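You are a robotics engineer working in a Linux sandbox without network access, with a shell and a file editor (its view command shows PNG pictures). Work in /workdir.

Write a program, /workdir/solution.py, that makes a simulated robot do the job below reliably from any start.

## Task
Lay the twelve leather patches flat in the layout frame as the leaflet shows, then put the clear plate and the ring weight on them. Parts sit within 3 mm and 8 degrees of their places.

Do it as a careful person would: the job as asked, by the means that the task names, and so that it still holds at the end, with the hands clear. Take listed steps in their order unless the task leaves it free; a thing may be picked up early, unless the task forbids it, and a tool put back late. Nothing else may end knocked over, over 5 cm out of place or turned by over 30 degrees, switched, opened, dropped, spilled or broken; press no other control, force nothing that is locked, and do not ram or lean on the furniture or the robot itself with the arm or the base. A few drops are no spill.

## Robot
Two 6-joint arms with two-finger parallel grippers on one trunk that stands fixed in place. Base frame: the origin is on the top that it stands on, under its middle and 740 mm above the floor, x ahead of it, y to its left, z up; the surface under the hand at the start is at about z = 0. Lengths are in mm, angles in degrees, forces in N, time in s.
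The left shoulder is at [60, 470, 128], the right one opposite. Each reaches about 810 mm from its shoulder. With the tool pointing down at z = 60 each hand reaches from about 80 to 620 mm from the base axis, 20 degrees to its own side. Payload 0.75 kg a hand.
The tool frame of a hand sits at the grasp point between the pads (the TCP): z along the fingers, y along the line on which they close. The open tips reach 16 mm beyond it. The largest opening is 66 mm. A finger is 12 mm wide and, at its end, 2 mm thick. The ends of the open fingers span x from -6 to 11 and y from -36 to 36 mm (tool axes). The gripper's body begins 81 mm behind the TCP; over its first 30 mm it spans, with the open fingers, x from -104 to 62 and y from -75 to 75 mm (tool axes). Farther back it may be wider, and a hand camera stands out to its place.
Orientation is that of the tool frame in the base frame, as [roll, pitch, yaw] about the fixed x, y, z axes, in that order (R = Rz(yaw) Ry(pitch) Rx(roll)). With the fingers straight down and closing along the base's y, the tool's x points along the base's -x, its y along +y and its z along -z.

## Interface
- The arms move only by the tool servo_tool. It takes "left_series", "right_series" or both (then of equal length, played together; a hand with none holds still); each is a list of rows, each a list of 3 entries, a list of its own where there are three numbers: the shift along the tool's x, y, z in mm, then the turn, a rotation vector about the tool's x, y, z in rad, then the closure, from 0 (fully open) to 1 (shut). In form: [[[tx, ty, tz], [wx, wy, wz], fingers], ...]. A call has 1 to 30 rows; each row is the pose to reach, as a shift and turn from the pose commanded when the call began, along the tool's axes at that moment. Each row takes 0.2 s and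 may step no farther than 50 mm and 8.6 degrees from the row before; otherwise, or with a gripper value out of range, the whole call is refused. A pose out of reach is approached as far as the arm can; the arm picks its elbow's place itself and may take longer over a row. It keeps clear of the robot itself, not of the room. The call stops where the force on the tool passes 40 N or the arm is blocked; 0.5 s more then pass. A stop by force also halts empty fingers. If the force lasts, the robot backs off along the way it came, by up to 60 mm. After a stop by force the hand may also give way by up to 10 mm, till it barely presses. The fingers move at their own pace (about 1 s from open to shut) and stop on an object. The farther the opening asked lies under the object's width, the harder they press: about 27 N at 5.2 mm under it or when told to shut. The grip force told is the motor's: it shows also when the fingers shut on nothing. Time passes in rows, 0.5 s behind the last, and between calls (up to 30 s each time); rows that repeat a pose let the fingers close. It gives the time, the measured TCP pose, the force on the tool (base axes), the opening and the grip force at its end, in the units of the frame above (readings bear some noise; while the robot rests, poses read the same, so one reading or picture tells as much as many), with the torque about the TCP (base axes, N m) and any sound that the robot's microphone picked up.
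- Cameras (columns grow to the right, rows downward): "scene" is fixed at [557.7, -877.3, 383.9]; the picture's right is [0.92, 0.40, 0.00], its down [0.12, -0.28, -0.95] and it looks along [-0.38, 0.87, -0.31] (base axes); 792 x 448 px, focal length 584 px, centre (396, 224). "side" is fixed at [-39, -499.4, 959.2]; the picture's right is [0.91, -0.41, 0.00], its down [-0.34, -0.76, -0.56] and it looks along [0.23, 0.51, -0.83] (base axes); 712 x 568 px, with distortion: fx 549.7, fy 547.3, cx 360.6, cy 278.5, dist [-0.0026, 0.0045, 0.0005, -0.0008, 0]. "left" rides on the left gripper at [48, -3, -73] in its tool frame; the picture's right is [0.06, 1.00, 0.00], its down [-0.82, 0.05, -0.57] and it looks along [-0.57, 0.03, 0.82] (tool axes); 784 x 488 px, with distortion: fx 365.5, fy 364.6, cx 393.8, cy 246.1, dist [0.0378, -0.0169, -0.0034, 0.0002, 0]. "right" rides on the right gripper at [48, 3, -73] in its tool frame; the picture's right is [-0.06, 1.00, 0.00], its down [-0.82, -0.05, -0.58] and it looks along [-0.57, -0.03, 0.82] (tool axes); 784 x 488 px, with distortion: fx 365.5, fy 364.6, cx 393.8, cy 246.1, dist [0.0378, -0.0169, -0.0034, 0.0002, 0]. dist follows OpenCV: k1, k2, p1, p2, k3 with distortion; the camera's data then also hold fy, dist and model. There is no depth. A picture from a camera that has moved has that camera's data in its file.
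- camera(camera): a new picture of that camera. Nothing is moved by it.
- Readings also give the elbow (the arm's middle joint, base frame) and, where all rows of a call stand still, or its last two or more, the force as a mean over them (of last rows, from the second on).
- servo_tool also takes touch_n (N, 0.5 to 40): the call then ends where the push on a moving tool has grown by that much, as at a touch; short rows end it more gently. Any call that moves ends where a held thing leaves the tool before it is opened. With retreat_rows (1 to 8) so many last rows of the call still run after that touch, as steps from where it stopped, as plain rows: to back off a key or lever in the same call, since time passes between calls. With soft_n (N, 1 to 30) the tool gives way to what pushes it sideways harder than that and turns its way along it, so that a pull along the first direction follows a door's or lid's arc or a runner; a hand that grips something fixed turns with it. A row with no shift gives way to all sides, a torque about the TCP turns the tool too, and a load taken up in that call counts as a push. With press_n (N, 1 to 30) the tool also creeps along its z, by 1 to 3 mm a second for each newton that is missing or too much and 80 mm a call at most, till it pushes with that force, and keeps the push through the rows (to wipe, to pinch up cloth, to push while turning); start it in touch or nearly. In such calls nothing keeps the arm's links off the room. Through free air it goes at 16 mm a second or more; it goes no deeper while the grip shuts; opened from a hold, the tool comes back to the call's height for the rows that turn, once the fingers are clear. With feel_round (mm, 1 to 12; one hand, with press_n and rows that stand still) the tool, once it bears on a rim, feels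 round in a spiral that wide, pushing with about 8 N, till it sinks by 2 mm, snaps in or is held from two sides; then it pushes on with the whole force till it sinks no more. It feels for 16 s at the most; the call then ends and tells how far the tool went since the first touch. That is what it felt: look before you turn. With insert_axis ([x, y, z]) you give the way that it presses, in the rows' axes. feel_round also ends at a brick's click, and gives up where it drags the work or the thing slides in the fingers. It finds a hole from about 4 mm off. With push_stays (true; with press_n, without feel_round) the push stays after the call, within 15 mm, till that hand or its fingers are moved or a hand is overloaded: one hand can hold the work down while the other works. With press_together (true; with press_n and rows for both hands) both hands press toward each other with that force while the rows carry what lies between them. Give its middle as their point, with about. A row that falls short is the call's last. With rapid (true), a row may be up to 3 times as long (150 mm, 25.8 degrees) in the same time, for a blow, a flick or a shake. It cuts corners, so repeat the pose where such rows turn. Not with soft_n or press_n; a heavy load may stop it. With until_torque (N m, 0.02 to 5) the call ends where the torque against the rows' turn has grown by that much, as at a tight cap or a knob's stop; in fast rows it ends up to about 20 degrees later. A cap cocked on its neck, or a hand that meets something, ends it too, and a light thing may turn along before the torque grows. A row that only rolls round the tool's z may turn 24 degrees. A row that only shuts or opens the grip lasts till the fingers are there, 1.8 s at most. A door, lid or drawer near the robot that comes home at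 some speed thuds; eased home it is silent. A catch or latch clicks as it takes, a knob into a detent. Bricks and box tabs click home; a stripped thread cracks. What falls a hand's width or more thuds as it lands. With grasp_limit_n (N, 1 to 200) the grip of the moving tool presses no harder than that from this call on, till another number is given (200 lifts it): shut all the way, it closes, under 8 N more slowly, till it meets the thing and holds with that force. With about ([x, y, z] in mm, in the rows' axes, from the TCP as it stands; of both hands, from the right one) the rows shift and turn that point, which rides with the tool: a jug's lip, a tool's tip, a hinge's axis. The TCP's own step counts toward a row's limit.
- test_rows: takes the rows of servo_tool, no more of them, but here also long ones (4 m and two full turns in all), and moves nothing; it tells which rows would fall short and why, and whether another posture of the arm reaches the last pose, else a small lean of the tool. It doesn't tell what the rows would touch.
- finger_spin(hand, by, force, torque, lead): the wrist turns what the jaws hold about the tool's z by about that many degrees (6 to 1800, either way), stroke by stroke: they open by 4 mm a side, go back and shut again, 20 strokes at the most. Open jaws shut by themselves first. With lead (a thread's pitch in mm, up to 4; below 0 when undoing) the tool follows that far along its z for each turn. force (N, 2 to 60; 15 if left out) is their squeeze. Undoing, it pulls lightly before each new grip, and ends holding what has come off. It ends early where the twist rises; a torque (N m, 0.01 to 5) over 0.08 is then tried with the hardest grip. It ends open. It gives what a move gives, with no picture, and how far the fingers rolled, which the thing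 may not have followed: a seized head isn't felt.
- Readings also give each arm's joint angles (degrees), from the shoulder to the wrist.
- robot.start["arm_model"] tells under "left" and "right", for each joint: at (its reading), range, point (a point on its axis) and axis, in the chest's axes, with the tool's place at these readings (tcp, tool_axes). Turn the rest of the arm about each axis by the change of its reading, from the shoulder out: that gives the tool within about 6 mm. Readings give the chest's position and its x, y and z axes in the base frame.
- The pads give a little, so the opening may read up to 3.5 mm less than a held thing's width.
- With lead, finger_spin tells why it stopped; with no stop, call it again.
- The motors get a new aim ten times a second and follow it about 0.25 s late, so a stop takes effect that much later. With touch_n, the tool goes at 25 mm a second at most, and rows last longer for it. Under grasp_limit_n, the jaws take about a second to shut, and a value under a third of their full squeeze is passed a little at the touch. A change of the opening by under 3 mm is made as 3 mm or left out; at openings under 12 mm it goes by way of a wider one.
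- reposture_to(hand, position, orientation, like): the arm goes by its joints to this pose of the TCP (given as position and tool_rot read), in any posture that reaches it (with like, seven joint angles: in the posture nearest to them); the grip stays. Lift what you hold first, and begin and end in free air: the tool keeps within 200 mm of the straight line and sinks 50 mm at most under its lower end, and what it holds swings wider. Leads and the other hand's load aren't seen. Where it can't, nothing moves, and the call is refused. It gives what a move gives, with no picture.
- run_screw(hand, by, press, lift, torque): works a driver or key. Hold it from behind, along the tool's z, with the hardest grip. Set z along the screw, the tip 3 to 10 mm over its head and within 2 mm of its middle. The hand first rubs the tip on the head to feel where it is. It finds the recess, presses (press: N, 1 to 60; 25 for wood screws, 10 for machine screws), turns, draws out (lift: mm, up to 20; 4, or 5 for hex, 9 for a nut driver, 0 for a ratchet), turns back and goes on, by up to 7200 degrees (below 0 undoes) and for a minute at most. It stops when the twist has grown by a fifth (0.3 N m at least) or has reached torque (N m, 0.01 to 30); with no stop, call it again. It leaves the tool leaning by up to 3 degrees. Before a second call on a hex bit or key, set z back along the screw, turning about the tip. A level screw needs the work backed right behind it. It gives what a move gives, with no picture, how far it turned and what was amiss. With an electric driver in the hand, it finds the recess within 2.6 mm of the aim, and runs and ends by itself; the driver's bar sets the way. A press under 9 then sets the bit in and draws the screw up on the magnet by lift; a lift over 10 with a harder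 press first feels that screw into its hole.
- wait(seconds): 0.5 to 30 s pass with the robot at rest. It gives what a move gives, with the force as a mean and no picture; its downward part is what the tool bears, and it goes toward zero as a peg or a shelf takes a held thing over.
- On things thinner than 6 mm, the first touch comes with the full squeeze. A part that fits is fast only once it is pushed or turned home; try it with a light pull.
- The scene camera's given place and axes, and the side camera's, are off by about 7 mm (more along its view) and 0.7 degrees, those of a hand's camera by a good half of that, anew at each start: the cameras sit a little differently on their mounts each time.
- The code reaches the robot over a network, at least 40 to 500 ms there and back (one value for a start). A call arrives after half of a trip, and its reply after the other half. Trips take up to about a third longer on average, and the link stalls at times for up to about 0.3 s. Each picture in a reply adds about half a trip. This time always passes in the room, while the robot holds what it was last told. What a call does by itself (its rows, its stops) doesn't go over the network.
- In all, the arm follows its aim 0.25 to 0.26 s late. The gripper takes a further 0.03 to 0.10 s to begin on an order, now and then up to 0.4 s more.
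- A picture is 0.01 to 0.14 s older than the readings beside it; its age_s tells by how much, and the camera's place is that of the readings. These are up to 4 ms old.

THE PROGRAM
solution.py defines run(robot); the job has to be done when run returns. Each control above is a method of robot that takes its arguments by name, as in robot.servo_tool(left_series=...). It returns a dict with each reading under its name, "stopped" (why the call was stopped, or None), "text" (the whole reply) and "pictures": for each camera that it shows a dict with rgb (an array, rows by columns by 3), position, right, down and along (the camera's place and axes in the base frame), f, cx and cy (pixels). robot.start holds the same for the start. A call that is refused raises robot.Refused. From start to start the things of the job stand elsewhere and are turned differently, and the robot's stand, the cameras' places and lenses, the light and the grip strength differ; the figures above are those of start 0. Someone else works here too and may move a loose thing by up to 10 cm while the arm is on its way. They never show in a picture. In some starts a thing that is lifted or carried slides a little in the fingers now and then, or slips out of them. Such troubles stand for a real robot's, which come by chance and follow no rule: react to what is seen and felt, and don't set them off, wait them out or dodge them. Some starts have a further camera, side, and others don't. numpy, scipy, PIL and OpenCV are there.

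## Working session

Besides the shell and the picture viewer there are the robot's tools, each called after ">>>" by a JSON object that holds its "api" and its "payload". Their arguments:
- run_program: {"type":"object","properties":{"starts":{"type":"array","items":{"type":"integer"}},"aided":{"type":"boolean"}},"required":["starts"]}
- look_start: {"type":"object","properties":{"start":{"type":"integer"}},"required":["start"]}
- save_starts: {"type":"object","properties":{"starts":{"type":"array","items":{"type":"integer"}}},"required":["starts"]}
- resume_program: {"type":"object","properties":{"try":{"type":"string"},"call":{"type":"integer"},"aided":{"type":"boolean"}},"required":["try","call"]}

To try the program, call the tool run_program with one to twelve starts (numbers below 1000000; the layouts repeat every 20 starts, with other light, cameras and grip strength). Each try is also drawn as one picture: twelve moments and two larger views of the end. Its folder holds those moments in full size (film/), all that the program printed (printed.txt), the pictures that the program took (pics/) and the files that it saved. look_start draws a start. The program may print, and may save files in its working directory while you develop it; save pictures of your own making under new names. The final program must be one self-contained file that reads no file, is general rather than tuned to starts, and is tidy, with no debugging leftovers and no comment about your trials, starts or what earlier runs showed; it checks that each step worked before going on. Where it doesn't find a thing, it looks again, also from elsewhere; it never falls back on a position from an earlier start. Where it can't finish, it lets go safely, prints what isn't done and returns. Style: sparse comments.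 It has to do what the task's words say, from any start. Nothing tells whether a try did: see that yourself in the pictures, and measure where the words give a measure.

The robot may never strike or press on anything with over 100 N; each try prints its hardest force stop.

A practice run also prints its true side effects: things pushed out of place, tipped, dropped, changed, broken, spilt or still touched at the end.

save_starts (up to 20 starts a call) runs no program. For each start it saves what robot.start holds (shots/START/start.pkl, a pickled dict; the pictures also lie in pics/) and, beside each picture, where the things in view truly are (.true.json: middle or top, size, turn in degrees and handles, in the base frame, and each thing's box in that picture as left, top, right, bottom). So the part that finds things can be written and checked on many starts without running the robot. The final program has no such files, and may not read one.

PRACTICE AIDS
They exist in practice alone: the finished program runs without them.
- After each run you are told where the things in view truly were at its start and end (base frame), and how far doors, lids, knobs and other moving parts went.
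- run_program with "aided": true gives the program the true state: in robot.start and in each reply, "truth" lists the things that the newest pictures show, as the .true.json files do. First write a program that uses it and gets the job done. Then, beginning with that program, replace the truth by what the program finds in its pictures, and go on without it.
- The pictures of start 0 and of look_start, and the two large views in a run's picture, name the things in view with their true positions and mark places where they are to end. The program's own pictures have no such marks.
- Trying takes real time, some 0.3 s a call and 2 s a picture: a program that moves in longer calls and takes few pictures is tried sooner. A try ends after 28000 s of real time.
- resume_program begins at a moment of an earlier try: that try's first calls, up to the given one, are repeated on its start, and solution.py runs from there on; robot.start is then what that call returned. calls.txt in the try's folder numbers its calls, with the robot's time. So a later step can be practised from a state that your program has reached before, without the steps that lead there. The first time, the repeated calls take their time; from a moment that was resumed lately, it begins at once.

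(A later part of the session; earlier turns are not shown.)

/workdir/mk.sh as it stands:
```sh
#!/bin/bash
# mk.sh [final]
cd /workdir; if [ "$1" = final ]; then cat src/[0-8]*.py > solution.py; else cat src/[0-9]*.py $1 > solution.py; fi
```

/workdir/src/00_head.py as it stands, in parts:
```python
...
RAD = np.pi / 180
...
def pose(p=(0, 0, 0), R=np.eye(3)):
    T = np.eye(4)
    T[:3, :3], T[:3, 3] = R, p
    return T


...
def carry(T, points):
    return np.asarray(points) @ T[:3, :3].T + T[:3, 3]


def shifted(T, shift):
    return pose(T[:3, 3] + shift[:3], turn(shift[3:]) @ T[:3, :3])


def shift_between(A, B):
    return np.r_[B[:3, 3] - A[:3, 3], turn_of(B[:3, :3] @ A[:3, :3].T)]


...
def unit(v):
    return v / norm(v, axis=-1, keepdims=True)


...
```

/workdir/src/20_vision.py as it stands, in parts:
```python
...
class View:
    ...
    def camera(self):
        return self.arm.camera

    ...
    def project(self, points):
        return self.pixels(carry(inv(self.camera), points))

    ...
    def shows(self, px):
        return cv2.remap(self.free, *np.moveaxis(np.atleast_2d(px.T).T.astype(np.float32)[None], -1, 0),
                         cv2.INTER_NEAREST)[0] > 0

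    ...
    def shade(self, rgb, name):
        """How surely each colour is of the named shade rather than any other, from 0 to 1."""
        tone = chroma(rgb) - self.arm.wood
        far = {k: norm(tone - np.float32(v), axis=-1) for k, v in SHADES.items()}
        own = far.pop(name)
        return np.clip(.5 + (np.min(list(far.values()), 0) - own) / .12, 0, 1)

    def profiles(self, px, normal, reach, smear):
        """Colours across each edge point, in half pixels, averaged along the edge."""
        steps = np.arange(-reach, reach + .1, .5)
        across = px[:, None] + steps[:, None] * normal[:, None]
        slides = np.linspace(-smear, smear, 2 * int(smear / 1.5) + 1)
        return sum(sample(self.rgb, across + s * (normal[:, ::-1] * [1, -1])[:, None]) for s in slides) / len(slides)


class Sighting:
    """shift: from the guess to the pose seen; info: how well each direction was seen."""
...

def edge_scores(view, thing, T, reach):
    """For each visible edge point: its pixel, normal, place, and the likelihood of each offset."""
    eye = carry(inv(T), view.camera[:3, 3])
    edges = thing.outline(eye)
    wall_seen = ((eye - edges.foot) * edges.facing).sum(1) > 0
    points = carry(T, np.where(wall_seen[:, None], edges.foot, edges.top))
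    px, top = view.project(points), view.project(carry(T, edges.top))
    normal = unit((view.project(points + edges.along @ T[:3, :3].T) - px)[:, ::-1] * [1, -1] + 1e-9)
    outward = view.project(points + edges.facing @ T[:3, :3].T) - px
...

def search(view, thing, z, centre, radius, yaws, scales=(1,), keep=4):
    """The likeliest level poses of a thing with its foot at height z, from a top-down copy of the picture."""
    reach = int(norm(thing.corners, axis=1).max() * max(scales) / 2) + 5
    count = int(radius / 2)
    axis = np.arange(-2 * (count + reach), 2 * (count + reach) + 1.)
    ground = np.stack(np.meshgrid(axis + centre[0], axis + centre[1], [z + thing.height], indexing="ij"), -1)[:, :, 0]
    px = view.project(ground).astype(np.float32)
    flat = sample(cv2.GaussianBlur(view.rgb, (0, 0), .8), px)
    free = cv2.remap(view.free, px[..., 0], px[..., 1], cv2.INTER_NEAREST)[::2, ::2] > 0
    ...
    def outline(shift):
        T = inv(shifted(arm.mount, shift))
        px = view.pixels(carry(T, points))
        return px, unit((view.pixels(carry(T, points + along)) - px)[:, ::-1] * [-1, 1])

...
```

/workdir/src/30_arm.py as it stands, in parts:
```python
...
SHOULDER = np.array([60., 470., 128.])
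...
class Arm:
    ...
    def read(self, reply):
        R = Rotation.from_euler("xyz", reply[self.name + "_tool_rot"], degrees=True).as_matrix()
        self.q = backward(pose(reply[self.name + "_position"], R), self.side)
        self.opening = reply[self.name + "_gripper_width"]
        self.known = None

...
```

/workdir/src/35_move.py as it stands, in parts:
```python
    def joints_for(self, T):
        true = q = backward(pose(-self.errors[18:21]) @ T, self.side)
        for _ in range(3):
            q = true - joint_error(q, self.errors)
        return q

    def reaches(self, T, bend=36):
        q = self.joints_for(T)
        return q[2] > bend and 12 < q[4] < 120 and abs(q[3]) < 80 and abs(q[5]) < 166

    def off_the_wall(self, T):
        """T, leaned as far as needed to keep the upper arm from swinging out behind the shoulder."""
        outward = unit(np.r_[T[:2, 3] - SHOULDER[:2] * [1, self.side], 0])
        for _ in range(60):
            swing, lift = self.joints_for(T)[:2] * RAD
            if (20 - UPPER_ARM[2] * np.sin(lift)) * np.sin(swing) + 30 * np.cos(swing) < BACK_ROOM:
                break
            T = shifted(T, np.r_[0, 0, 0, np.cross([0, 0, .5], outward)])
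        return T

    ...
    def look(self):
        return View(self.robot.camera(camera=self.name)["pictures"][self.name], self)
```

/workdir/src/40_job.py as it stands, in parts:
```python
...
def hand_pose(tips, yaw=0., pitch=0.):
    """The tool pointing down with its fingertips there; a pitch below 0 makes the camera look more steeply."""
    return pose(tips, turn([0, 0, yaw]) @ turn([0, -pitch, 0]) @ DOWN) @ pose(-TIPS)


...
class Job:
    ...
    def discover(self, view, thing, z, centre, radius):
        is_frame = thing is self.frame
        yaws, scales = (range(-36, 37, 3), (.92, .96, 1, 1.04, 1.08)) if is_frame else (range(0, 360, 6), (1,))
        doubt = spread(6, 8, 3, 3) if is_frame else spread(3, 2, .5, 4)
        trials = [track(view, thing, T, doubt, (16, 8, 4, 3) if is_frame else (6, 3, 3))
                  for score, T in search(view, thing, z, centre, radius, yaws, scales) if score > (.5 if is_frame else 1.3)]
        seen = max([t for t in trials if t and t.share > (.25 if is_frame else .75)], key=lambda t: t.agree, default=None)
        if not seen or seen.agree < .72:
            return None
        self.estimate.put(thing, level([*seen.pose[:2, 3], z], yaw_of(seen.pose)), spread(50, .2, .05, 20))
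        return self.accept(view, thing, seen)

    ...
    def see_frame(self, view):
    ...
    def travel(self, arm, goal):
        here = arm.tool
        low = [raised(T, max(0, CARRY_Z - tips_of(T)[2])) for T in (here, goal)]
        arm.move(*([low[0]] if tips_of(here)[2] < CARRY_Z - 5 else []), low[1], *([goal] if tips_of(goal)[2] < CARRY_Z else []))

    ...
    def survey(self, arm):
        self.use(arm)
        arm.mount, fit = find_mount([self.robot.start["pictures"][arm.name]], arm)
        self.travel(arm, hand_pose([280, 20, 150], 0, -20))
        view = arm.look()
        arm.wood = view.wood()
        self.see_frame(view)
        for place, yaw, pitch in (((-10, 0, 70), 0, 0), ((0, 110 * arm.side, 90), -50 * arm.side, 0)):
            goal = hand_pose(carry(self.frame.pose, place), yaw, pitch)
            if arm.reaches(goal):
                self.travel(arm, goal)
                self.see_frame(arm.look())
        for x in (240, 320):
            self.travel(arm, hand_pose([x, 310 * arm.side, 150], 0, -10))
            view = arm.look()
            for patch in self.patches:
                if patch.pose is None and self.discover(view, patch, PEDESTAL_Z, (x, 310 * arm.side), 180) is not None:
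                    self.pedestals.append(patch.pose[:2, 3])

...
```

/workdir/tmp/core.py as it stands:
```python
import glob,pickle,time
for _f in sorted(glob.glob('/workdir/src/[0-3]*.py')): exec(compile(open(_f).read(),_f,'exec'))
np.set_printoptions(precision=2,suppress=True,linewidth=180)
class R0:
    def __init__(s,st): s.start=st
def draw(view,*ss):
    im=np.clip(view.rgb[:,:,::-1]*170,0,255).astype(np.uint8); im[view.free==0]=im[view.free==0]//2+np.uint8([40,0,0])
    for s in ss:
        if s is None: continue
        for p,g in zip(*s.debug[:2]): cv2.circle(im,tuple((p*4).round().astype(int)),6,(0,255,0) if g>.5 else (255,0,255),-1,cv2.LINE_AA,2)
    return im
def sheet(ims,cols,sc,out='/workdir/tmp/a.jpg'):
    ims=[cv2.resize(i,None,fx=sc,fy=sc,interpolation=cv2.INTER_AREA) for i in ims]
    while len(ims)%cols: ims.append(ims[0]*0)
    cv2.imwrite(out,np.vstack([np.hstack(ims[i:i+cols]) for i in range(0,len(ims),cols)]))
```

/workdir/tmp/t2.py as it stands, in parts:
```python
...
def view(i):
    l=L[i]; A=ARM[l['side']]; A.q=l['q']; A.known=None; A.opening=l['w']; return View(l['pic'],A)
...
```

```bash
cd /workdir; cat src/35_move.py >> src/30_arm.py; rm src/35_move.py; ./mk.sh; python3 -c "import solution"; python3 tmp/t3.py 2>&1 | grep -v "^[0-9]* [0-9]* " | sed 's/np.float64//g; s/array//g' | cut -c1-170 | tail -42
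```

```text
numpy/_core/fromnumeric.py:3860: RuntimeWarning: Mean of empty slice.
numpy/_core/_methods.py:144: RuntimeWarning: invalid value encountered in s
[([ 0.18, -0.32], dtype=float32), ([ 0.16, -0.33], dtype=float32)]
search None
search 0.2246806
search 0.3715435
[[-0.3   0.25  0.52  0.79 -0.06  2.71  0.2   0.09  0.15 -0.4   0.58 -0.19  0.03  0.1   0.16  0.1  -0.22 -0.03 -0.02  0.36 -0.48]
 [-0.49  0.88  0.15  0.21  0.96  2.65  0.15 -0.84 -0.05  0.19  0.15 -0.13 -0.21 -0.13  0.13 -0.1  -0.05  0.03  0.02 -0.35 -0.65]]
0 black patch of column 1 0.13 [(0.75, 1.96, (1.0), ([ 195., -319.]), 10), (0.52, 1.54, (1.0), ([ 191., -241.]), 176), (0.39, 1.56, (1.0), ([ 196., -403.]), -15)]
1 grey patch of column 1 0.13 [(0.74, 1.71, (0.88), ([ 200., -406.]), 178), (0.42, 1.53, (1.0), ([ 191., -322.]), -170), (0.41, 1.5, (1.0), ([ 188., -236.]), 13)]
2 brown patch of column 1 0.14 [(0.92, 1.94, (1.0), ([ 270., -316.]), 7), (0.37, 1.35, (1.0), ([ 277., -395.]), -174), (0.29, 1.31, (1.0), ([ 279., -314.]), 5)]
3 red patch of column 2 0.13 [(0.24, 0.85, (0.95), ([ 199., -404.]), -175), (0.11, 0.94, (1.0), ([ 193., -234.]), 16), (0.0, 0.93, (1.0), ([ 272., -316.]), -174)]
4 black patch of column 2 0.14 [(0.44, 1.73, (0.9), ([ 199., -406.]), 0), (0.41, 1.62, (1.0), ([ 198., -317.]), -177), (0.35, 1.52, (1.0), ([ 190., -237.]), -162)]
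5 grey patch of column 2 0.14 [(0.58, 1.61, (1.0), ([ 193., -316.]), -170), (0.41, 1.41, (1.0), ([ 144., -446.]), 0), (0.38, 1.47, (1.0), ([ 145., -453.]), 3)]
6 brown patch of column 3 0.14 [(0.93, 1.71, (0.84), ([ 274., -402.]), 6), (0.38, 1.33, (1.0), ([ 273., -320.]), -175), (0.32, 1.42, (1.0), ([ 271., -310.]), 1)]
7 red patch of column 3 0.14 [(0.06, 0.88, (1.0), ([ 193., -319.]), 6), (0.03, 0.86, (1.0), ([ 193., -238.]), 180), (0.0, 0.84, (1.0), ([ 276., -394.]), 174)]
8 black patch of column 3 0.14 [(0.54, 1.78, (1.0), ([ 193., -233.]), -84), (0.52, 1.88, (1.0), ([ 201., -404.]), -99), (0.45, 1.58, (1.0), ([ 196., -316.]), 105)]
9 black patch of column 4 0.14 [(0.87, 1.95, (1.0), ([ 192., -234.]), 9), (0.62, 1.85, (0.97), ([ 201., -403.]), 0), (0.3, 1.61, (1.0), ([ 198., -324.]), -156)]
10 grey patch of column 4 0.15 [(0.76, 1.96, (0.97), ([ 199., -405.]), -2), (0.55, 1.66, (1.0), ([ 189., -238.]), 8), (0.43, 1.58, (1.0), ([ 198., -316.]), -158)]
11 red patch of column 4 0.14 [(0.07, 0.94, (1.0), ([ 195., -321.]), 22), (0.04, 0.89, (1.0), ([ 192., -238.]), -173), (0.0, 0.87, (1.0), ([ 270., -316.]), 6)]
0 black patch of column 1 0.14 [(0.59, 1.8, (1.0), ([203., 391.]), 164), (0.49, 1.63, (1.0), ([199., 219.]), -97), (0.41, 1.54, (1.0), ([197., 212.]), 152)]
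1 grey patch of column 1 0.15 [(0.96, 1.98, (1.0), ([195., 216.]), -14), (0.44, 1.43, (1.0), ([196., 394.]), -101), (0.34, 1.39, (1.0), ([187., 215.]), 170)]
3 red patch of column 2 0.14 [(1.0, 1.99, (1.0), ([274., 299.]), -7), (0.45, 1.56, (1.0), ([195., 302.]), 23), (0.42, 1.33, (1.0), ([270., 291.]), 76)]
4 black patch of column 2 0.14 [(0.66, 1.92, (1.0), ([195., 215.]), 171), (0.51, 1.48, (1.0), ([196., 393.]), -176), (0.49, 1.38, (1.0), ([195., 383.]), -19)]
5 grey patch of column 2 0.15 [(1.0, 1.98, (1.0), ([201., 389.]), -11), (0.49, 1.45, (1.0), ([149., 453.]), 172), (0.37, 1.5, (1.0), ([200., 381.]), -13)]
7 red patch of column 3 0.17 [(0.57, 1.76, (1.0), ([275., 300.]), -101), (0.47, 1.4, (1.0), ([199., 293.]), -13), (0.33, 1.66, (1.0), ([197., 303.]), -8)]
8 black patch of column 3 0.16 [(0.57, 1.83, (1.0), ([198., 214.]), -113), (0.55, 1.53, (1.0), ([204., 391.]), 91), (0.35, 1.43, (1.0), ([189., 215.]), 78)]
11 red patch of column 4 0.14 [(1.0, 1.99, (1.0), ([198., 302.]), 8), (0.38, 1.56, (1.0), ([275., 301.]), -81), (0.38, 1.38, (1.0), ([265., 297.]), -102)]
0 [(1, nan), (1, nan), (0, nan), (0, nan)]
1 [(1, -0.19), (1, 0.05), (0, -0.1), (1, 0.01)]
2 [(1, -0.12), (0, -0.02), (0, -0.12), (1, -0.02)]
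3 [(1, 0.4), (1, -0.16), (1, 0.13), (0, -0.1)]
4 [(1, nan), (1, nan), (1, nan), (1, nan)]
5 [(1, 0.23), (0, -0.11), (1, 0.02), (1, -0.02)]
6 [(1, 0.03), (1, -0.16), (1, 0.14), (0, -0.03)]
7 [(1, nan), (1, nan), (1, nan), (1, nan)]
8 [(1, nan), (0, nan), (1, nan), (1, nan)]
9 [(0, -0.17), (1, -0.12), (1, -0.05), (0, -0.06)]
10 [(0, -0.13), (1, 0.04), (1, -0.37), (1, 0.01)]
11 [(0, -0.05), (0, -0.12), (1, -0.15), (1, -0.03)]
0 -1 308 [-0.12 -0.1 ]
1 -1 428 [-0.02 -0.07]
```

>>> {"api": "run_program", "payload": {"starts": [4]}}

```text
start 4: the program ran to its end; ended at 0 s after 0 calls; force stops 0; side effects: none; picture: runs/008_start4/film.png
truly, at the start (base frame, mm): layout frame middle [285.0, 71.0, 19.0], turned -91.0 degrees; leather patch middle [236.0, -257.0, 19.0], turned -83.0 degrees; leather patch middle [247.0, 263.0, 19.0], turned -102.0 degrees; leather patch middle [307.0, -259.0, 19.0], turned -86.0 degrees; leather patch middle [325.0, 351.0, 19.0], turned -96.0 degrees; leather patch middle [308.0, -171.0, 19.0], turned -77.0 degrees; leather patch middle [245.0, 437.0, 19.0], turned -99.0 degrees; leather patch middle [310.0, -343.0, 19.0], turned -87.0 degrees; leather patch middle [324.0, 267.0, 19.0], turned -79.0 degrees; leather patch middle [321.0, 438.0, 19.0], turned -104.0 degrees; leather patch middle [236.0, -172.0, 19.0], turned -84.0 degrees; leather patch middle [231.0, -343.0, 19.0], turned -95.0 degrees; leather patch middle [244.0, 353.0, 19.0], turned -80.0 degrees; pressing plate middle [447.0, 352.0, 51.0], turned -90.0 degrees; ring weight middle [478.0, -227.0, 25.0], turned -35.0 degrees; patch board middle [365.0, 352.0, 11.0], turned -90.0 degrees
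truly, at the end (base frame, mm): layout frame middle [285.0, 71.0, 19.0], turned -91.0 degrees; leather patch middle [236.0, -257.0, 19.0], turned -83.0 degrees; leather patch middle [247.0, 263.0, 19.0], turned -102.0 degrees; leather patch middle [307.0, -259.0, 19.0], turned -86.0 degrees; leather patch middle [325.0, 351.0, 19.0], turned -96.0 degrees; leather patch middle [308.0, -171.0, 19.0], turned -77.0 degrees; leather patch middle [245.0, 437.0, 19.0], turned -99.0 degrees; leather patch middle [310.0, -343.0, 19.0], turned -87.0 degrees; leather patch middle [324.0, 267.0, 19.0], turned -79.0 degrees; leather patch middle [321.0, 438.0, 19.0], turned -104.0 degrees; leather patch middle [236.0, -172.0, 19.0], turned -84.0 degrees; leather patch middle [231.0, -343.0, 19.0], turned -95.0 degrees; leather patch middle [244.0, 353.0, 19.0], turned -80.0 degrees; pressing plate middle [447.0, 352.0, 51.0], turned -90.0 degrees; ring weight middle [478.0, -227.0, 25.0], turned -35.0 degrees; patch board middle [365.0, 352.0, 11.0], turned -90.0 degrees
Traceback (most recent call last):
  File "solution.py", line 917, in run
    try: _run(L)
         ~~~~^^^
  File "solution.py", line 880, in run
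    job.survey(arm)
    ~~~~~~~~~~^^^^^
  File "solution.py", line 775, in survey
    self.travel(arm, hand_pose([280, 20, 150], 0, -20))
    ~~~~~~~~~~~^^^^^^^^^^^^^^^^^^^^^^^^^^^^^^^^^^^^^^^^
  File "solution.py", line 762, in travel
    arm.move(*([low[0]] if tips_of(here)[2] < CARRY_Z - 5 else []), low[1], *([goal] if tips_of(goal)[2] < CARRY_Z else []))
    ~~~~~~~~^^^^^^^^^^^^^^^^^^^^^^^^^^^^^^^^^^^^^^^^^^^^^^^^^^^^^^^^^^^^^^^^^^^^^^^^^^^^^^^^^^^^^^^^^^^^^^^^^^^^^^^^^^^^^^^^
  File "solution.py", line 631, in move
    raise Trouble("the %s arm cannot reach %s" % (self.name, goal[:3, 3].round()))
<run_path>.Trouble: the right arm cannot reach [289.  20. 164.]
```

```bash
cd /workdir; wc -l src/*; python3 - <<'E'
s=open('src/20_vision.py').read()
a=s.index('def edge_scores'); b=s.index('def search')
s=s[:a]+'''def edge_candidates(view, thing, T, reach):
    """For each visible edge point: its pixel, normal and place, and the edges near it with their merits.

    Where a wall is in view, an edge in the picture may be its foot or its top, so it counts as either.
    """
    eye = carry(inv(T), view.camera[:3, 3])
    edges = thing.outline(eye)
    wall_seen = ((eye - edges.foot) * edges.facing).sum(1) > 0
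    points = carry(T, np.where(wall_seen[:, None], edges.foot, edges.top))
    px, top = view.project(points), view.project(carry(T, edges.top))
    normal = unit((view.project(points + edges.along @ T[:3, :3].T) - px)[:, ::-1] * [1, -1] + 1e-9)
    outward = view.project(points + edges.facing @ T[:3, :3].T) - px
    normal *= np.where((outward * normal).sum(1) < 0, -1, 1)[:, None]
    keep = view.shows(px) & view.shows(top)
    if keep.sum() < 12:
        return None
    px, top, normal, points, brighter = (a[keep] for a in (px, top, normal, points, edges.brighter))
    crease = np.clip(((px - top) * normal).sum(1), 0, 20)[:, None]
    span = reach + int(crease.max()) + 4
    colours = view.profiles(px, normal, span, thing.smear)
    rise = np.gradient(colours, axis=1) * 2
    strength = np.sqrt(norm(rise, axis=2))
    before, after = np.roll(strength, 1, 1), np.roll(strength, -1, 1)
    place = np.arange(-span, span + .1, .5) + .25 * (before - after) / np.minimum(before + after - 2 * strength, -1e-6)
    strength *= np.where(rise[..., 1] * brighter[:, None] < 0, .2, 1)
    peaks = strength * (strength >= before) * (strength > after)
    own = .25 + .75 * view.shade(colours, thing.colour) if thing.colour else np.ones_like(peaks)

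    def beside(values, by):
        columns = np.arange(values.shape[1]) + np.round(2 * by).astype(int)
        return np.take_along_axis(values, np.clip(columns + np.zeros((len(px), 1), int), 0, values.shape[1] - 1), 1)

    as_foot = peaks * beside(own, -crease - 2.5), beside(strength, -crease)
    as_top = peaks * beside(own, np.array(-2.5)) * .9 * (crease > 1) * (brighter[:, None] == 0), beside(strength, crease)
    offsets = np.hstack([place, place + crease])
    clarity = np.hstack([as_foot[0], as_top[0]]) * (abs(offsets) <= reach)
    merit = clarity * (1 + .5 * np.minimum(np.hstack([as_foot[1], as_top[1]]) / (clarity + 1e-6), 1))
    order = np.argsort(-merit, 1)[:, :8]
    return px, normal, points, keep.mean(), *(np.take_along_axis(a, order, 1) for a in (offsets, merit, clarity))


def track(view, thing, guess, doubt, reaches=(12, 4, 3)):
    """Fit the thing's edges to the picture, starting from a guess with the covariance doubt."""
    shift, prior = np.zeros(6), inv(doubt)
    for reach in reaches:
        T = shifted(guess, shift)
        found = edge_candidates(view, thing, T, reach)
        if found is None:
            return None
        px, normal, points, share, offsets, merit, clarity = found
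        moves = [np.broadcast_to(axis, points.shape) for axis in np.eye(3)]
        moves += [np.cross(axis * RAD, points - T[:3, 3]) for axis in np.eye(3)]
        J = np.stack([((view.project(points + .1 * m) - px) * normal).sum(1) * 10 for m in moves], 1)
        step, rows = np.zeros(6), np.arange(len(px))
        for width in np.geomspace(reach, max(reach / 5, .7), 7):
            best = np.argmax(merit * np.exp(-.5 * ((offsets - (J @ step)[:, None]) / (width + .7)) ** 2), 1)
            seen, clear = offsets[rows, best], np.clip((clarity[rows, best] - thing.faint) / .06, 0, 1)
            weight = clear / (1 + ((seen - J @ step) / width) ** 2) ** 2 / max(1, width / 2) ** 2
            info = J.T @ (J * weight[:, None])
            step = np.linalg.solve(info + prior, J.T @ (weight * seen) - prior @ shift)
        good = clear * (abs(seen - J @ step) < 1)
        shift = shift_between(guess, shifted(T, step))
    result = Sighting(guess, shift, info, good.mean(), good.sum(), share)
    result.debug = (px + normal * np.clip(seen, -9, 9)[:, None], good, seen - J @ step, clarity[rows, best], points, normal)
    return result


'''+s[b:]
open('src/20_vision.py','w').write(s)
s=open('src/30_arm.py').read()
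s=s.replace('''    def off_the_wall''','''    def within_reach(self, T):
        inward = -unit(np.r_[T[:2, 3] - SHOULDER[:2] * [1, self.side], 0])
        while self.joints_for(T)[2] < 40:
            T = pose(5 * inward) @ T
        return T

    def off_the_wall''')
open('src/30_arm.py','w').write(s)
s=open('src/40_job.py').read()
s=s.replace("self.travel(arm, hand_pose([280, 20, 150], 0, -20))","self.travel(arm, arm.within_reach(hand_pose([290, 20, 150], 0, -15)))")
s=s.replace('''            goal = hand_pose(carry(self.frame.pose, place), yaw, pitch)
            if arm.reaches(goal):
                self.travel(arm, goal)
                self.see_frame(arm.look())
''','''            self.travel(arm, arm.within_reach(hand_pose(carry(self.frame.pose, place), yaw, pitch)))
            self.see_frame(arm.look())
''')
s=s.replace("if not seen or seen.agree < .72:","if not seen or seen.agree < .8:")
open('src/40_job.py','w').write(s)
E
python3 tmp/t3.py 2>&1 | sed 's/np.float64//g; s/array//g' | cut -c1-170 | grep -v "^/nix" | awk 'NR<32 || NR>48'; python3 tmp/t2.py | cut -c1-90 | awk 'NR%3==0'
```

```text
   68 src/00_head.py
  119 src/10_things.py
  247 src/20_vision.py
  235 src/30_arm.py
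  220 src/40_job.py
   30 src/90_debug.py
  919 total
  return _methods._mean(a, axis=axis, dtype=dtype,
  ret = ret.dtype.type(ret / rcount)
[([ 0.18, -0.32], dtype=float32), ([ 0.16, -0.33], dtype=float32)]
search None
search 0.19888672
search 0.3909671
[[-0.24  0.26  0.45  0.76 -0.1   2.82  0.17  0.04  0.1  -0.29  0.56 -0.12 -0.03  0.03  0.18  0.06 -0.19 -0.02 -0.02  0.42 -0.61]
 [-0.46  0.9   0.18  0.2   0.94  2.64  0.21 -0.94 -0.01  0.21  0.09 -0.07 -0.26 -0.16  0.16 -0.12 -0.03  0.04  0.02 -0.42 -0.71]]
0 black patch of column 1 0.14 [(0.8, 1.94, (1.0), ([ 195., -319.]), 10), (0.51, 1.54, (1.0), ([ 191., -241.]), 176), (0.42, 1.56, (0.95), ([ 201., -405.]), 167)]
1 grey patch of column 1 0.15 [(0.65, 1.72, (0.88), ([ 199., -406.]), 178), (0.42, 1.53, (1.0), ([ 191., -321.]), -170), (0.42, 1.5, (1.0), ([ 188., -236.]), 12)]
2 brown patch of column 1 0.13 [(0.92, 1.95, (1.0), ([ 270., -316.]), 8), (0.4, 1.34, (1.0), ([ 277., -395.]), -174), (0.29, 1.31, (1.0), ([ 279., -314.]), 4)]
3 red patch of column 2 0.14 [(0.09, 0.85, (0.94), ([ 199., -403.]), -178), (0.08, 0.94, (1.0), ([ 189., -233.]), 8), (0.0, 0.93, (1.0), ([ 272., -316.]), -174)]
4 black patch of column 2 0.15 [(0.51, 1.74, (0.89), ([ 199., -405.]), 0), (0.43, 1.62, (1.0), ([ 198., -317.]), -177), (0.36, 1.51, (1.0), ([ 190., -237.]), -162)]
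5 grey patch of column 2 0.14 [(0.57, 1.61, (1.0), ([ 193., -316.]), -170), (0.42, 1.48, (1.0), ([ 145., -453.]), 0), (0.37, 1.41, (1.0), ([ 146., -446.]), 0)]
6 brown patch of column 3 0.13 [(0.94, 1.71, (0.84), ([ 274., -401.]), 6), (0.42, 1.33, (1.0), ([ 273., -320.]), -174), (0.33, 1.43, (1.0), ([ 271., -310.]), 2)]
7 red patch of column 3 0.13 [(0.05, 0.88, (1.0), ([ 193., -319.]), 6), (0.03, 0.86, (1.0), ([ 193., -238.]), -180), (0.0, 0.84, (1.0), ([ 276., -394.]), 174)]
8 black patch of column 3 0.14 [(0.57, 1.88, (0.97), ([ 200., -404.]), -99), (0.52, 1.79, (1.0), ([ 192., -232.]), -84), (0.46, 1.59, (1.0), ([ 196., -316.]), 105)]
9 black patch of column 4 0.13 [(0.92, 1.94, (1.0), ([ 191., -233.]), 9), (0.62, 1.85, (0.97), ([ 200., -404.]), 0), (0.23, 1.57, (1.0), ([ 194., -320.]), -150)]
10 grey patch of column 4 0.14 [(0.98, 1.96, (0.97), ([ 198., -405.]), -2), (0.41, 1.67, (1.0), ([ 189., -236.]), 5), (0.4, 1.58, (1.0), ([ 198., -317.]), -158)]
11 red patch of column 4 0.13 [(0.07, 0.94, (1.0), ([ 195., -321.]), 22), (0.07, 0.88, (1.0), ([ 191., -238.]), -167), (0.0, 0.87, (1.0), ([ 270., -316.]), 6)]
36 0 0.81 1.0 [ 0.04  0.01 -0.25  0.   -0.01 -0.04]
36 2 0.93 1.0 [ 0.07  0.05 -0.07 -0.    0.    0.07]
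36 6 0.94 0.84 [ 0.12  0.11 -0.23  0.01 -0.   -0.05]
36 9 0.84 1.0 [ 0.4  -0.33 -0.74 -0.05 -0.01  0.09]
36 10 0.98 0.97 [ 0.37  0.1  -0.22  0.04 -0.03 -0.01]
37 0 1.0 1.0 [-0.61  0.35 -1.96 -0.06  0.1   0.  ]
37 2 1.0 1.0 [-0.02  0.72 -0.13  0.05 -0.07 -0.24]
37 6 1.0 0.62 [-0.44  0.21 -0.25 -0.    0.01  0.12]
37 9 1.0 0.89 [-0.79  0.85 -0.54 -0.13 -0.01 -0.19]
37 10 0.86 0.54 [-0.43  0.06 -0.38  0.04 -0.    0.35]
38 2 1.0 1.0 [ 0.31 -0.13 -0.73 -0.03  0.03  0.01]
79 1 1.0 1.0 [-0.12 -0.15 -2.03  0.19  0.17 -0.08]
79 3 1.0 1.0 [ 1.41 -0.65  0.08 -0.   -0.01 -0.01]
79 5 1.0 1.0 [ 0.97 -0.28 -0.27 -0.01 -0.01  0.09]
79 11 1.0 1.0 [ 1.   -0.6  -0.66  0.03  0.02  0.12]
80 1 0.99 1.0 [-2.11 -1.37 -0.84  0.07  0.02 -0.02]
80 11 1.0 0.59 [-0.16 -0.9  -0.75 -0.08 -0.03  0.04]
81 3 0.78 1.0 [-1.54  0.25 -0.37  0.08  0.08  0.08]
82 5 0.88 1.0 [-0.48 -0.84  0.33  0.03 -0.01 -0.34]
82 11 1.0 0.98 [-0.09 -0.59 -0.32  0.06 -0.01  0.09]
83 3 1.0 0.62 [ 0.45 -0.3   0.22  0.03 -0.01 -0.11]
84 3 1.0 0.83 [-0.86  0.9  -0.82  0.07  0.12 -0.14]
85 1 0.93 0.83 [ 0.57 -0.92  0.74 -0.09 -0.12  0.07]
85 3 0.79 1.0 [ 0.15 -0.45  0.33 -0.   -0.02 -0.06]
85 5 1.0 0.54 [-0.24 -0.37 -0.18 -0.02  0.    0.05]
85 11 1.0 1.0 [ 0.14  0.16 -0.42  0.01  0.02  0.03]
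0 [(1, -0.17), (1, -0.06), (0, -0.07), (0, -0.02)]
1 [(1, -0.18), (1, 0.05), (0, -0.1), (1, 0.0)]
2 [(1, -0.06), (0, 0.06), (0, -0.08), (1, 0.01)]
3 [(1, 0.29), (1, -0.16), (1, 0.14), (0, -0.11)]
4 [(1, nan), (1, nan), (1, nan), (1, nan)]
5 [(1, 0.1), (0, -0.02), (1, 0.0), (1, -0.01)]
6 [(1, 0.05), (1, -0.08), (1, 0.04), (0, -0.0)]
7 [(1, nan), (1, nan), (1, nan), (1, nan)]
8 [(1, nan), (0, nan), (1, nan), (1, nan)]
9 [(0, -0.15), (1, -0.12), (1, -0.05), (0, -0.09)]
10 [(0, -0.1), (1, 0.05), (1, -0.21), (1, 0.02)]
11 [(0, -0.06), (0, -0.14), (1, -0.16), (1, -0.03)]
0 1 374 [-0.09  0.09]
0 -1 376 [-0.09 -0.11]
1 1 803 [-0.03  0.  ]
1 -1 458 [-0.03 -0.13]
0 right agree 0.92 n 703 [ 0.    0.    3.07  2.02 -0.47  0.01] [54.41 53.43 23.22  3.5   2
2 right agree 0.96 n 349 [-0.01 -0.01 -0.37 -0.37 -0.26 -0.  ] [51.6  50.23  2.13  0.57  0
5 right agree 0.98 n 301 [ 0.27 -0.39 -0.09 -0.01  0.03 -0.01] [0.47 0.46 0.48 0.13 0.12 0
8 right agree 0.95 n 368 [0.23 0.42 0.26 0.24 0.36 0.01] [0.84 0.83 0.56 0.23 0.22 0.12] [
11 right agree 0.95 n 420 [-0.07 -0.07 -0.06 -0.04 -0.01 -0.05] [0.5  0.48 0.47 0.15 0.15 
14 right agree 0.97 n 545 [ 0.38  0.46 -0.6  -0.12  0.04 -0.01] [0.67 0.8  0.91 0.18 0.15 
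17 right agree 0.92 n 256 [-0.64  0.08  0.24  0.09 -0.04 -0.04] [0.48 0.54 0.6  0.13 0.11 
20 right agree 0.98 n 770 [ 0.11  0.06 -0.75 -0.05  0.08 -0.02] [0.6  0.48 0.78 0.13 0.14 
search 0.3909671
45 left agree 0.99 n 504 [-0.81 -1.84  0.85  0.03 -0.09 -0.22] [0.75 1.47 2.18 0.37 0.18 0
48 left agree 0.97 n 354 [-0.1  -0.07 -0.08  0.06  0.07  0.01] [0.44 0.44 0.46 0.13 0.12 0
51 left agree 0.92 n 352 [ 0.21 -0.48  0.16 -0.09  0.07  0.13] [0.84 0.81 0.53 0.22 0.23 0
54 left agree 0.95 n 526 [ 0.03  0.17 -0.23 -0.1   0.08  0.01] [0.49 0.48 0.46 0.15 0.14 0
[[-0.24  0.26  0.45  0.76 -0.1   2.82  0.17  0.04  0.1  -0.29  0.56 -0.12 -0.03  0.03  0.1
out front seen 81 off,dz [0.1 1.5] slopes [-0.21 -0.17] mad 0.07 b 0.3
out right away 551 off,dz [0.01 0.01] slopes [0.12 1.12] mad 0.09 b 0.32
in front seen 404 off,dz [0.23 0.29] slopes [-0.89 -0.14] mad 0.09 b 0.51
in right away 172 off,dz [-0.09  0.29] slopes [0.08 1.39] mad 0.08 b 0.31
lab0 seen 25 off,dz [-0.28  0.17] slopes [-0.23 -0.19] mad 0.02 b 0.44
labl away 53 off,dz [-0.06  0.22] slopes [0.17 1.92] mad 0.1 b 0.44
rib seen 4995 off,dz [-0.05 -0.16] slopes [-0.84 -0.05] mad 0.08 b 0.48
```

```bash
cd /workdir; sed -i 's/if not seen or seen.agree < .8:/if not seen or seen.agree < .75:/' src/40_job.py; ./mk.sh
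```

```text
(no output)
```

>>> {"api": "run_program", "payload": {"starts": [4]}}

```text
start 4: the program ran to its end; ended at 150 s after 141 calls; force stops 0; side effects: pw patch2 is still touched; picture: runs/009_start4/film.png
truly, at the start (base frame, mm): layout frame middle [285.0, 71.0, 19.0], turned -91.0 degrees; leather patch middle [236.0, -257.0, 19.0], turned -83.0 degrees; leather patch middle [247.0, 263.0, 19.0], turned -102.0 degrees; leather patch middle [307.0, -259.0, 19.0], turned -86.0 degrees; leather patch middle [325.0, 351.0, 19.0], turned -96.0 degrees; leather patch middle [308.0, -171.0, 19.0], turned -77.0 degrees; leather patch middle [245.0, 437.0, 19.0], turned -99.0 degrees; leather patch middle [310.0, -343.0, 19.0], turned -87.0 degrees; leather patch middle [324.0, 267.0, 19.0], turned -79.0 degrees; leather patch middle [321.0, 438.0, 19.0], turned -104.0 degrees; leather patch middle [236.0, -172.0, 19.0], turned -84.0 degrees; leather patch middle [231.0, -343.0, 19.0], turned -95.0 degrees; leather patch middle [244.0, 353.0, 19.0], turned -80.0 degrees; pressing plate middle [447.0, 352.0, 51.0], turned -90.0 degrees; ring weight middle [478.0, -227.0, 25.0], turned -35.0 degrees; patch board middle [365.0, 352.0, 11.0], turned -90.0 degrees
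truly, at the end (base frame, mm): layout frame middle [285.0, 72.0, 19.0], turned -91.0 degrees; leather patch middle [242.0, 150.0, 18.0], turned -92.0 degrees; leather patch middle [286.0, 150.0, 18.0], turned -92.0 degrees; leather patch middle [329.0, 151.0, 24.0], turned -91.0 degrees; leather patch middle [325.0, 351.0, 19.0], turned -96.0 degrees; leather patch middle [308.0, -171.0, 19.0], turned -77.0 degrees; leather patch middle [245.0, 437.0, 19.0], turned -99.0 degrees; leather patch middle [310.0, -343.0, 19.0], turned -87.0 degrees; leather patch middle [324.0, 267.0, 19.0], turned -79.0 degrees; leather patch middle [321.0, 438.0, 19.0], turned -104.0 degrees; leather patch middle [236.0, -172.0, 19.0], turned -84.0 degrees; leather patch middle [231.0, -343.0, 19.0], turned -95.0 degrees; leather patch middle [244.0, 353.0, 19.0], turned -80.0 degrees; pressing plate middle [447.0, 352.0, 51.0], turned -90.0 degrees; ring weight middle [478.0, -227.0, 25.0], turned -35.0 degrees; patch board middle [351.0, -259.0, 9.0], turned -91.0 degrees
  -0.08  0.05]
      [pic 49]
   hold [ 0.49  0.18 -0.9   0.06 -0.08  0.07] 53.1
      [pic 51]
   miss [  2.38  -2.43 -28.37   0.28  -0.12   0.5 ]
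      settle True 2 [ 0.04 -0.34  1.08 -0.24 -0.24  0.15]
      settle False 8 [ 0.07  1.4  -0.45  0.16  0.26  0.01]
      [pic 63]
   miss [-0.2   2.35 -0.89  0.21  0.34 -0.11]
      settle True 1 [ 0.25  0.18 -0.7   0.11  0.13 -0.11]
      [pic 65]
   miss [ 0.53  0.27 -0.74  0.19  0.15  0.09]
      settle True 1 [ 0.26 -0.12 -0.66  0.1   0.27 -0.31]
      [pic 67]
   miss [-0.06 -0.5  -0.6   0.16  0.17 -0.34]
      [pic 70]
   laid 0.9836682 [-0.25  0.97 -0.33 -0.14  0.9  -0.37] 1.2964577940281288
grey patch of column 1 left direct 49.3
      [pic 72]
      settle True 1 [-0.81 -1.17  0.77 -0.1   0.02 -0.29]
      settle True 7 [ 0.13 -0.08 -0.12  0.05  0.13 -0.11]
      [pic 84]
   hold [-0.01  0.18 -0.81 -0.75 -1.39 -0.39] 48.3
      [pic 86]
   miss [  0.99  -1.16 -28.74   0.43  -0.25   0.09]
      settle True 0 [ 0.    1.11 -2.18  0.15 -0.11 -0.27]
      settle True 1 [-0.06  0.18  0.87  0.04  0.24  0.02]
      [pic 89]
   miss [-0.34  0.04  0.79 -0.03  0.   -0.11]
      [pic 92]
   laid 1.0 [ 0.89 -0.16 -0.75  0.43  1.29 -0.27] 0.44094729645907604
brown patch of column 1 right relay 44.4
      [pic 95]
      settle True 2 [-0.11 -0.15  2.45 -0.06 -0.23  0.12]
      settle True 5 [-0.51 -0.49 -0.18  0.19  0.28 -0.11]
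      [pic 106]
   hold [-0.12  0.4   0.6   0.4  -0.93 -0.68] 43.5
      settle True 1 [1.14 0.84 0.26 0.35 0.03 0.15]
brown patch of column 1 left direct 44.4
      [pic 113]
      settle True 1 [ 0.82  0.08  1.35 -0.58 -0.2   0.25]
      settle False 8 [ 1.65 -0.68  0.77 -0.28 -0.03  0.23]
      [pic 126]
   hold [ 3.07  0.33 -1.21  0.06 -0.78  0.32] 43.9
      [pic 128]
   miss [  0.5    1.45 -30.92   0.73   0.04  -0.19]
      settle True 3 [ 0.67  0.85  1.36 -0.15 -0.08  0.09]
      settle False 8 [ 0.73  0.05 -1.03 -0.04 -0.5  -0.2 ]
      [pic 141]
Traceback (most recent call last):
  File "solution.py", line 925, in run
    try: _run(L)
         ~~~~^^^
  File "solution.py", line 891, in run
    job.do_patch(patch)
    ~~~~~~~~~~~~^^^^^^^
  File "solution.py", line 874, in do_patch
    self.lay(arm, patch, hold, width)
    ~~~~~~~~^^^^^^^^^^^^^^^^^^^^^^^^^
  File "solution.py", line 835, in lay
    seat = self.see_frame(view) @ patch.seat
           ~~~~~~~~~~~~~~^^^^^^
  File "solution.py", line 766, in see_frame
    raise Trouble("frame not seen")
<run_path>.Trouble: frame not seen
```

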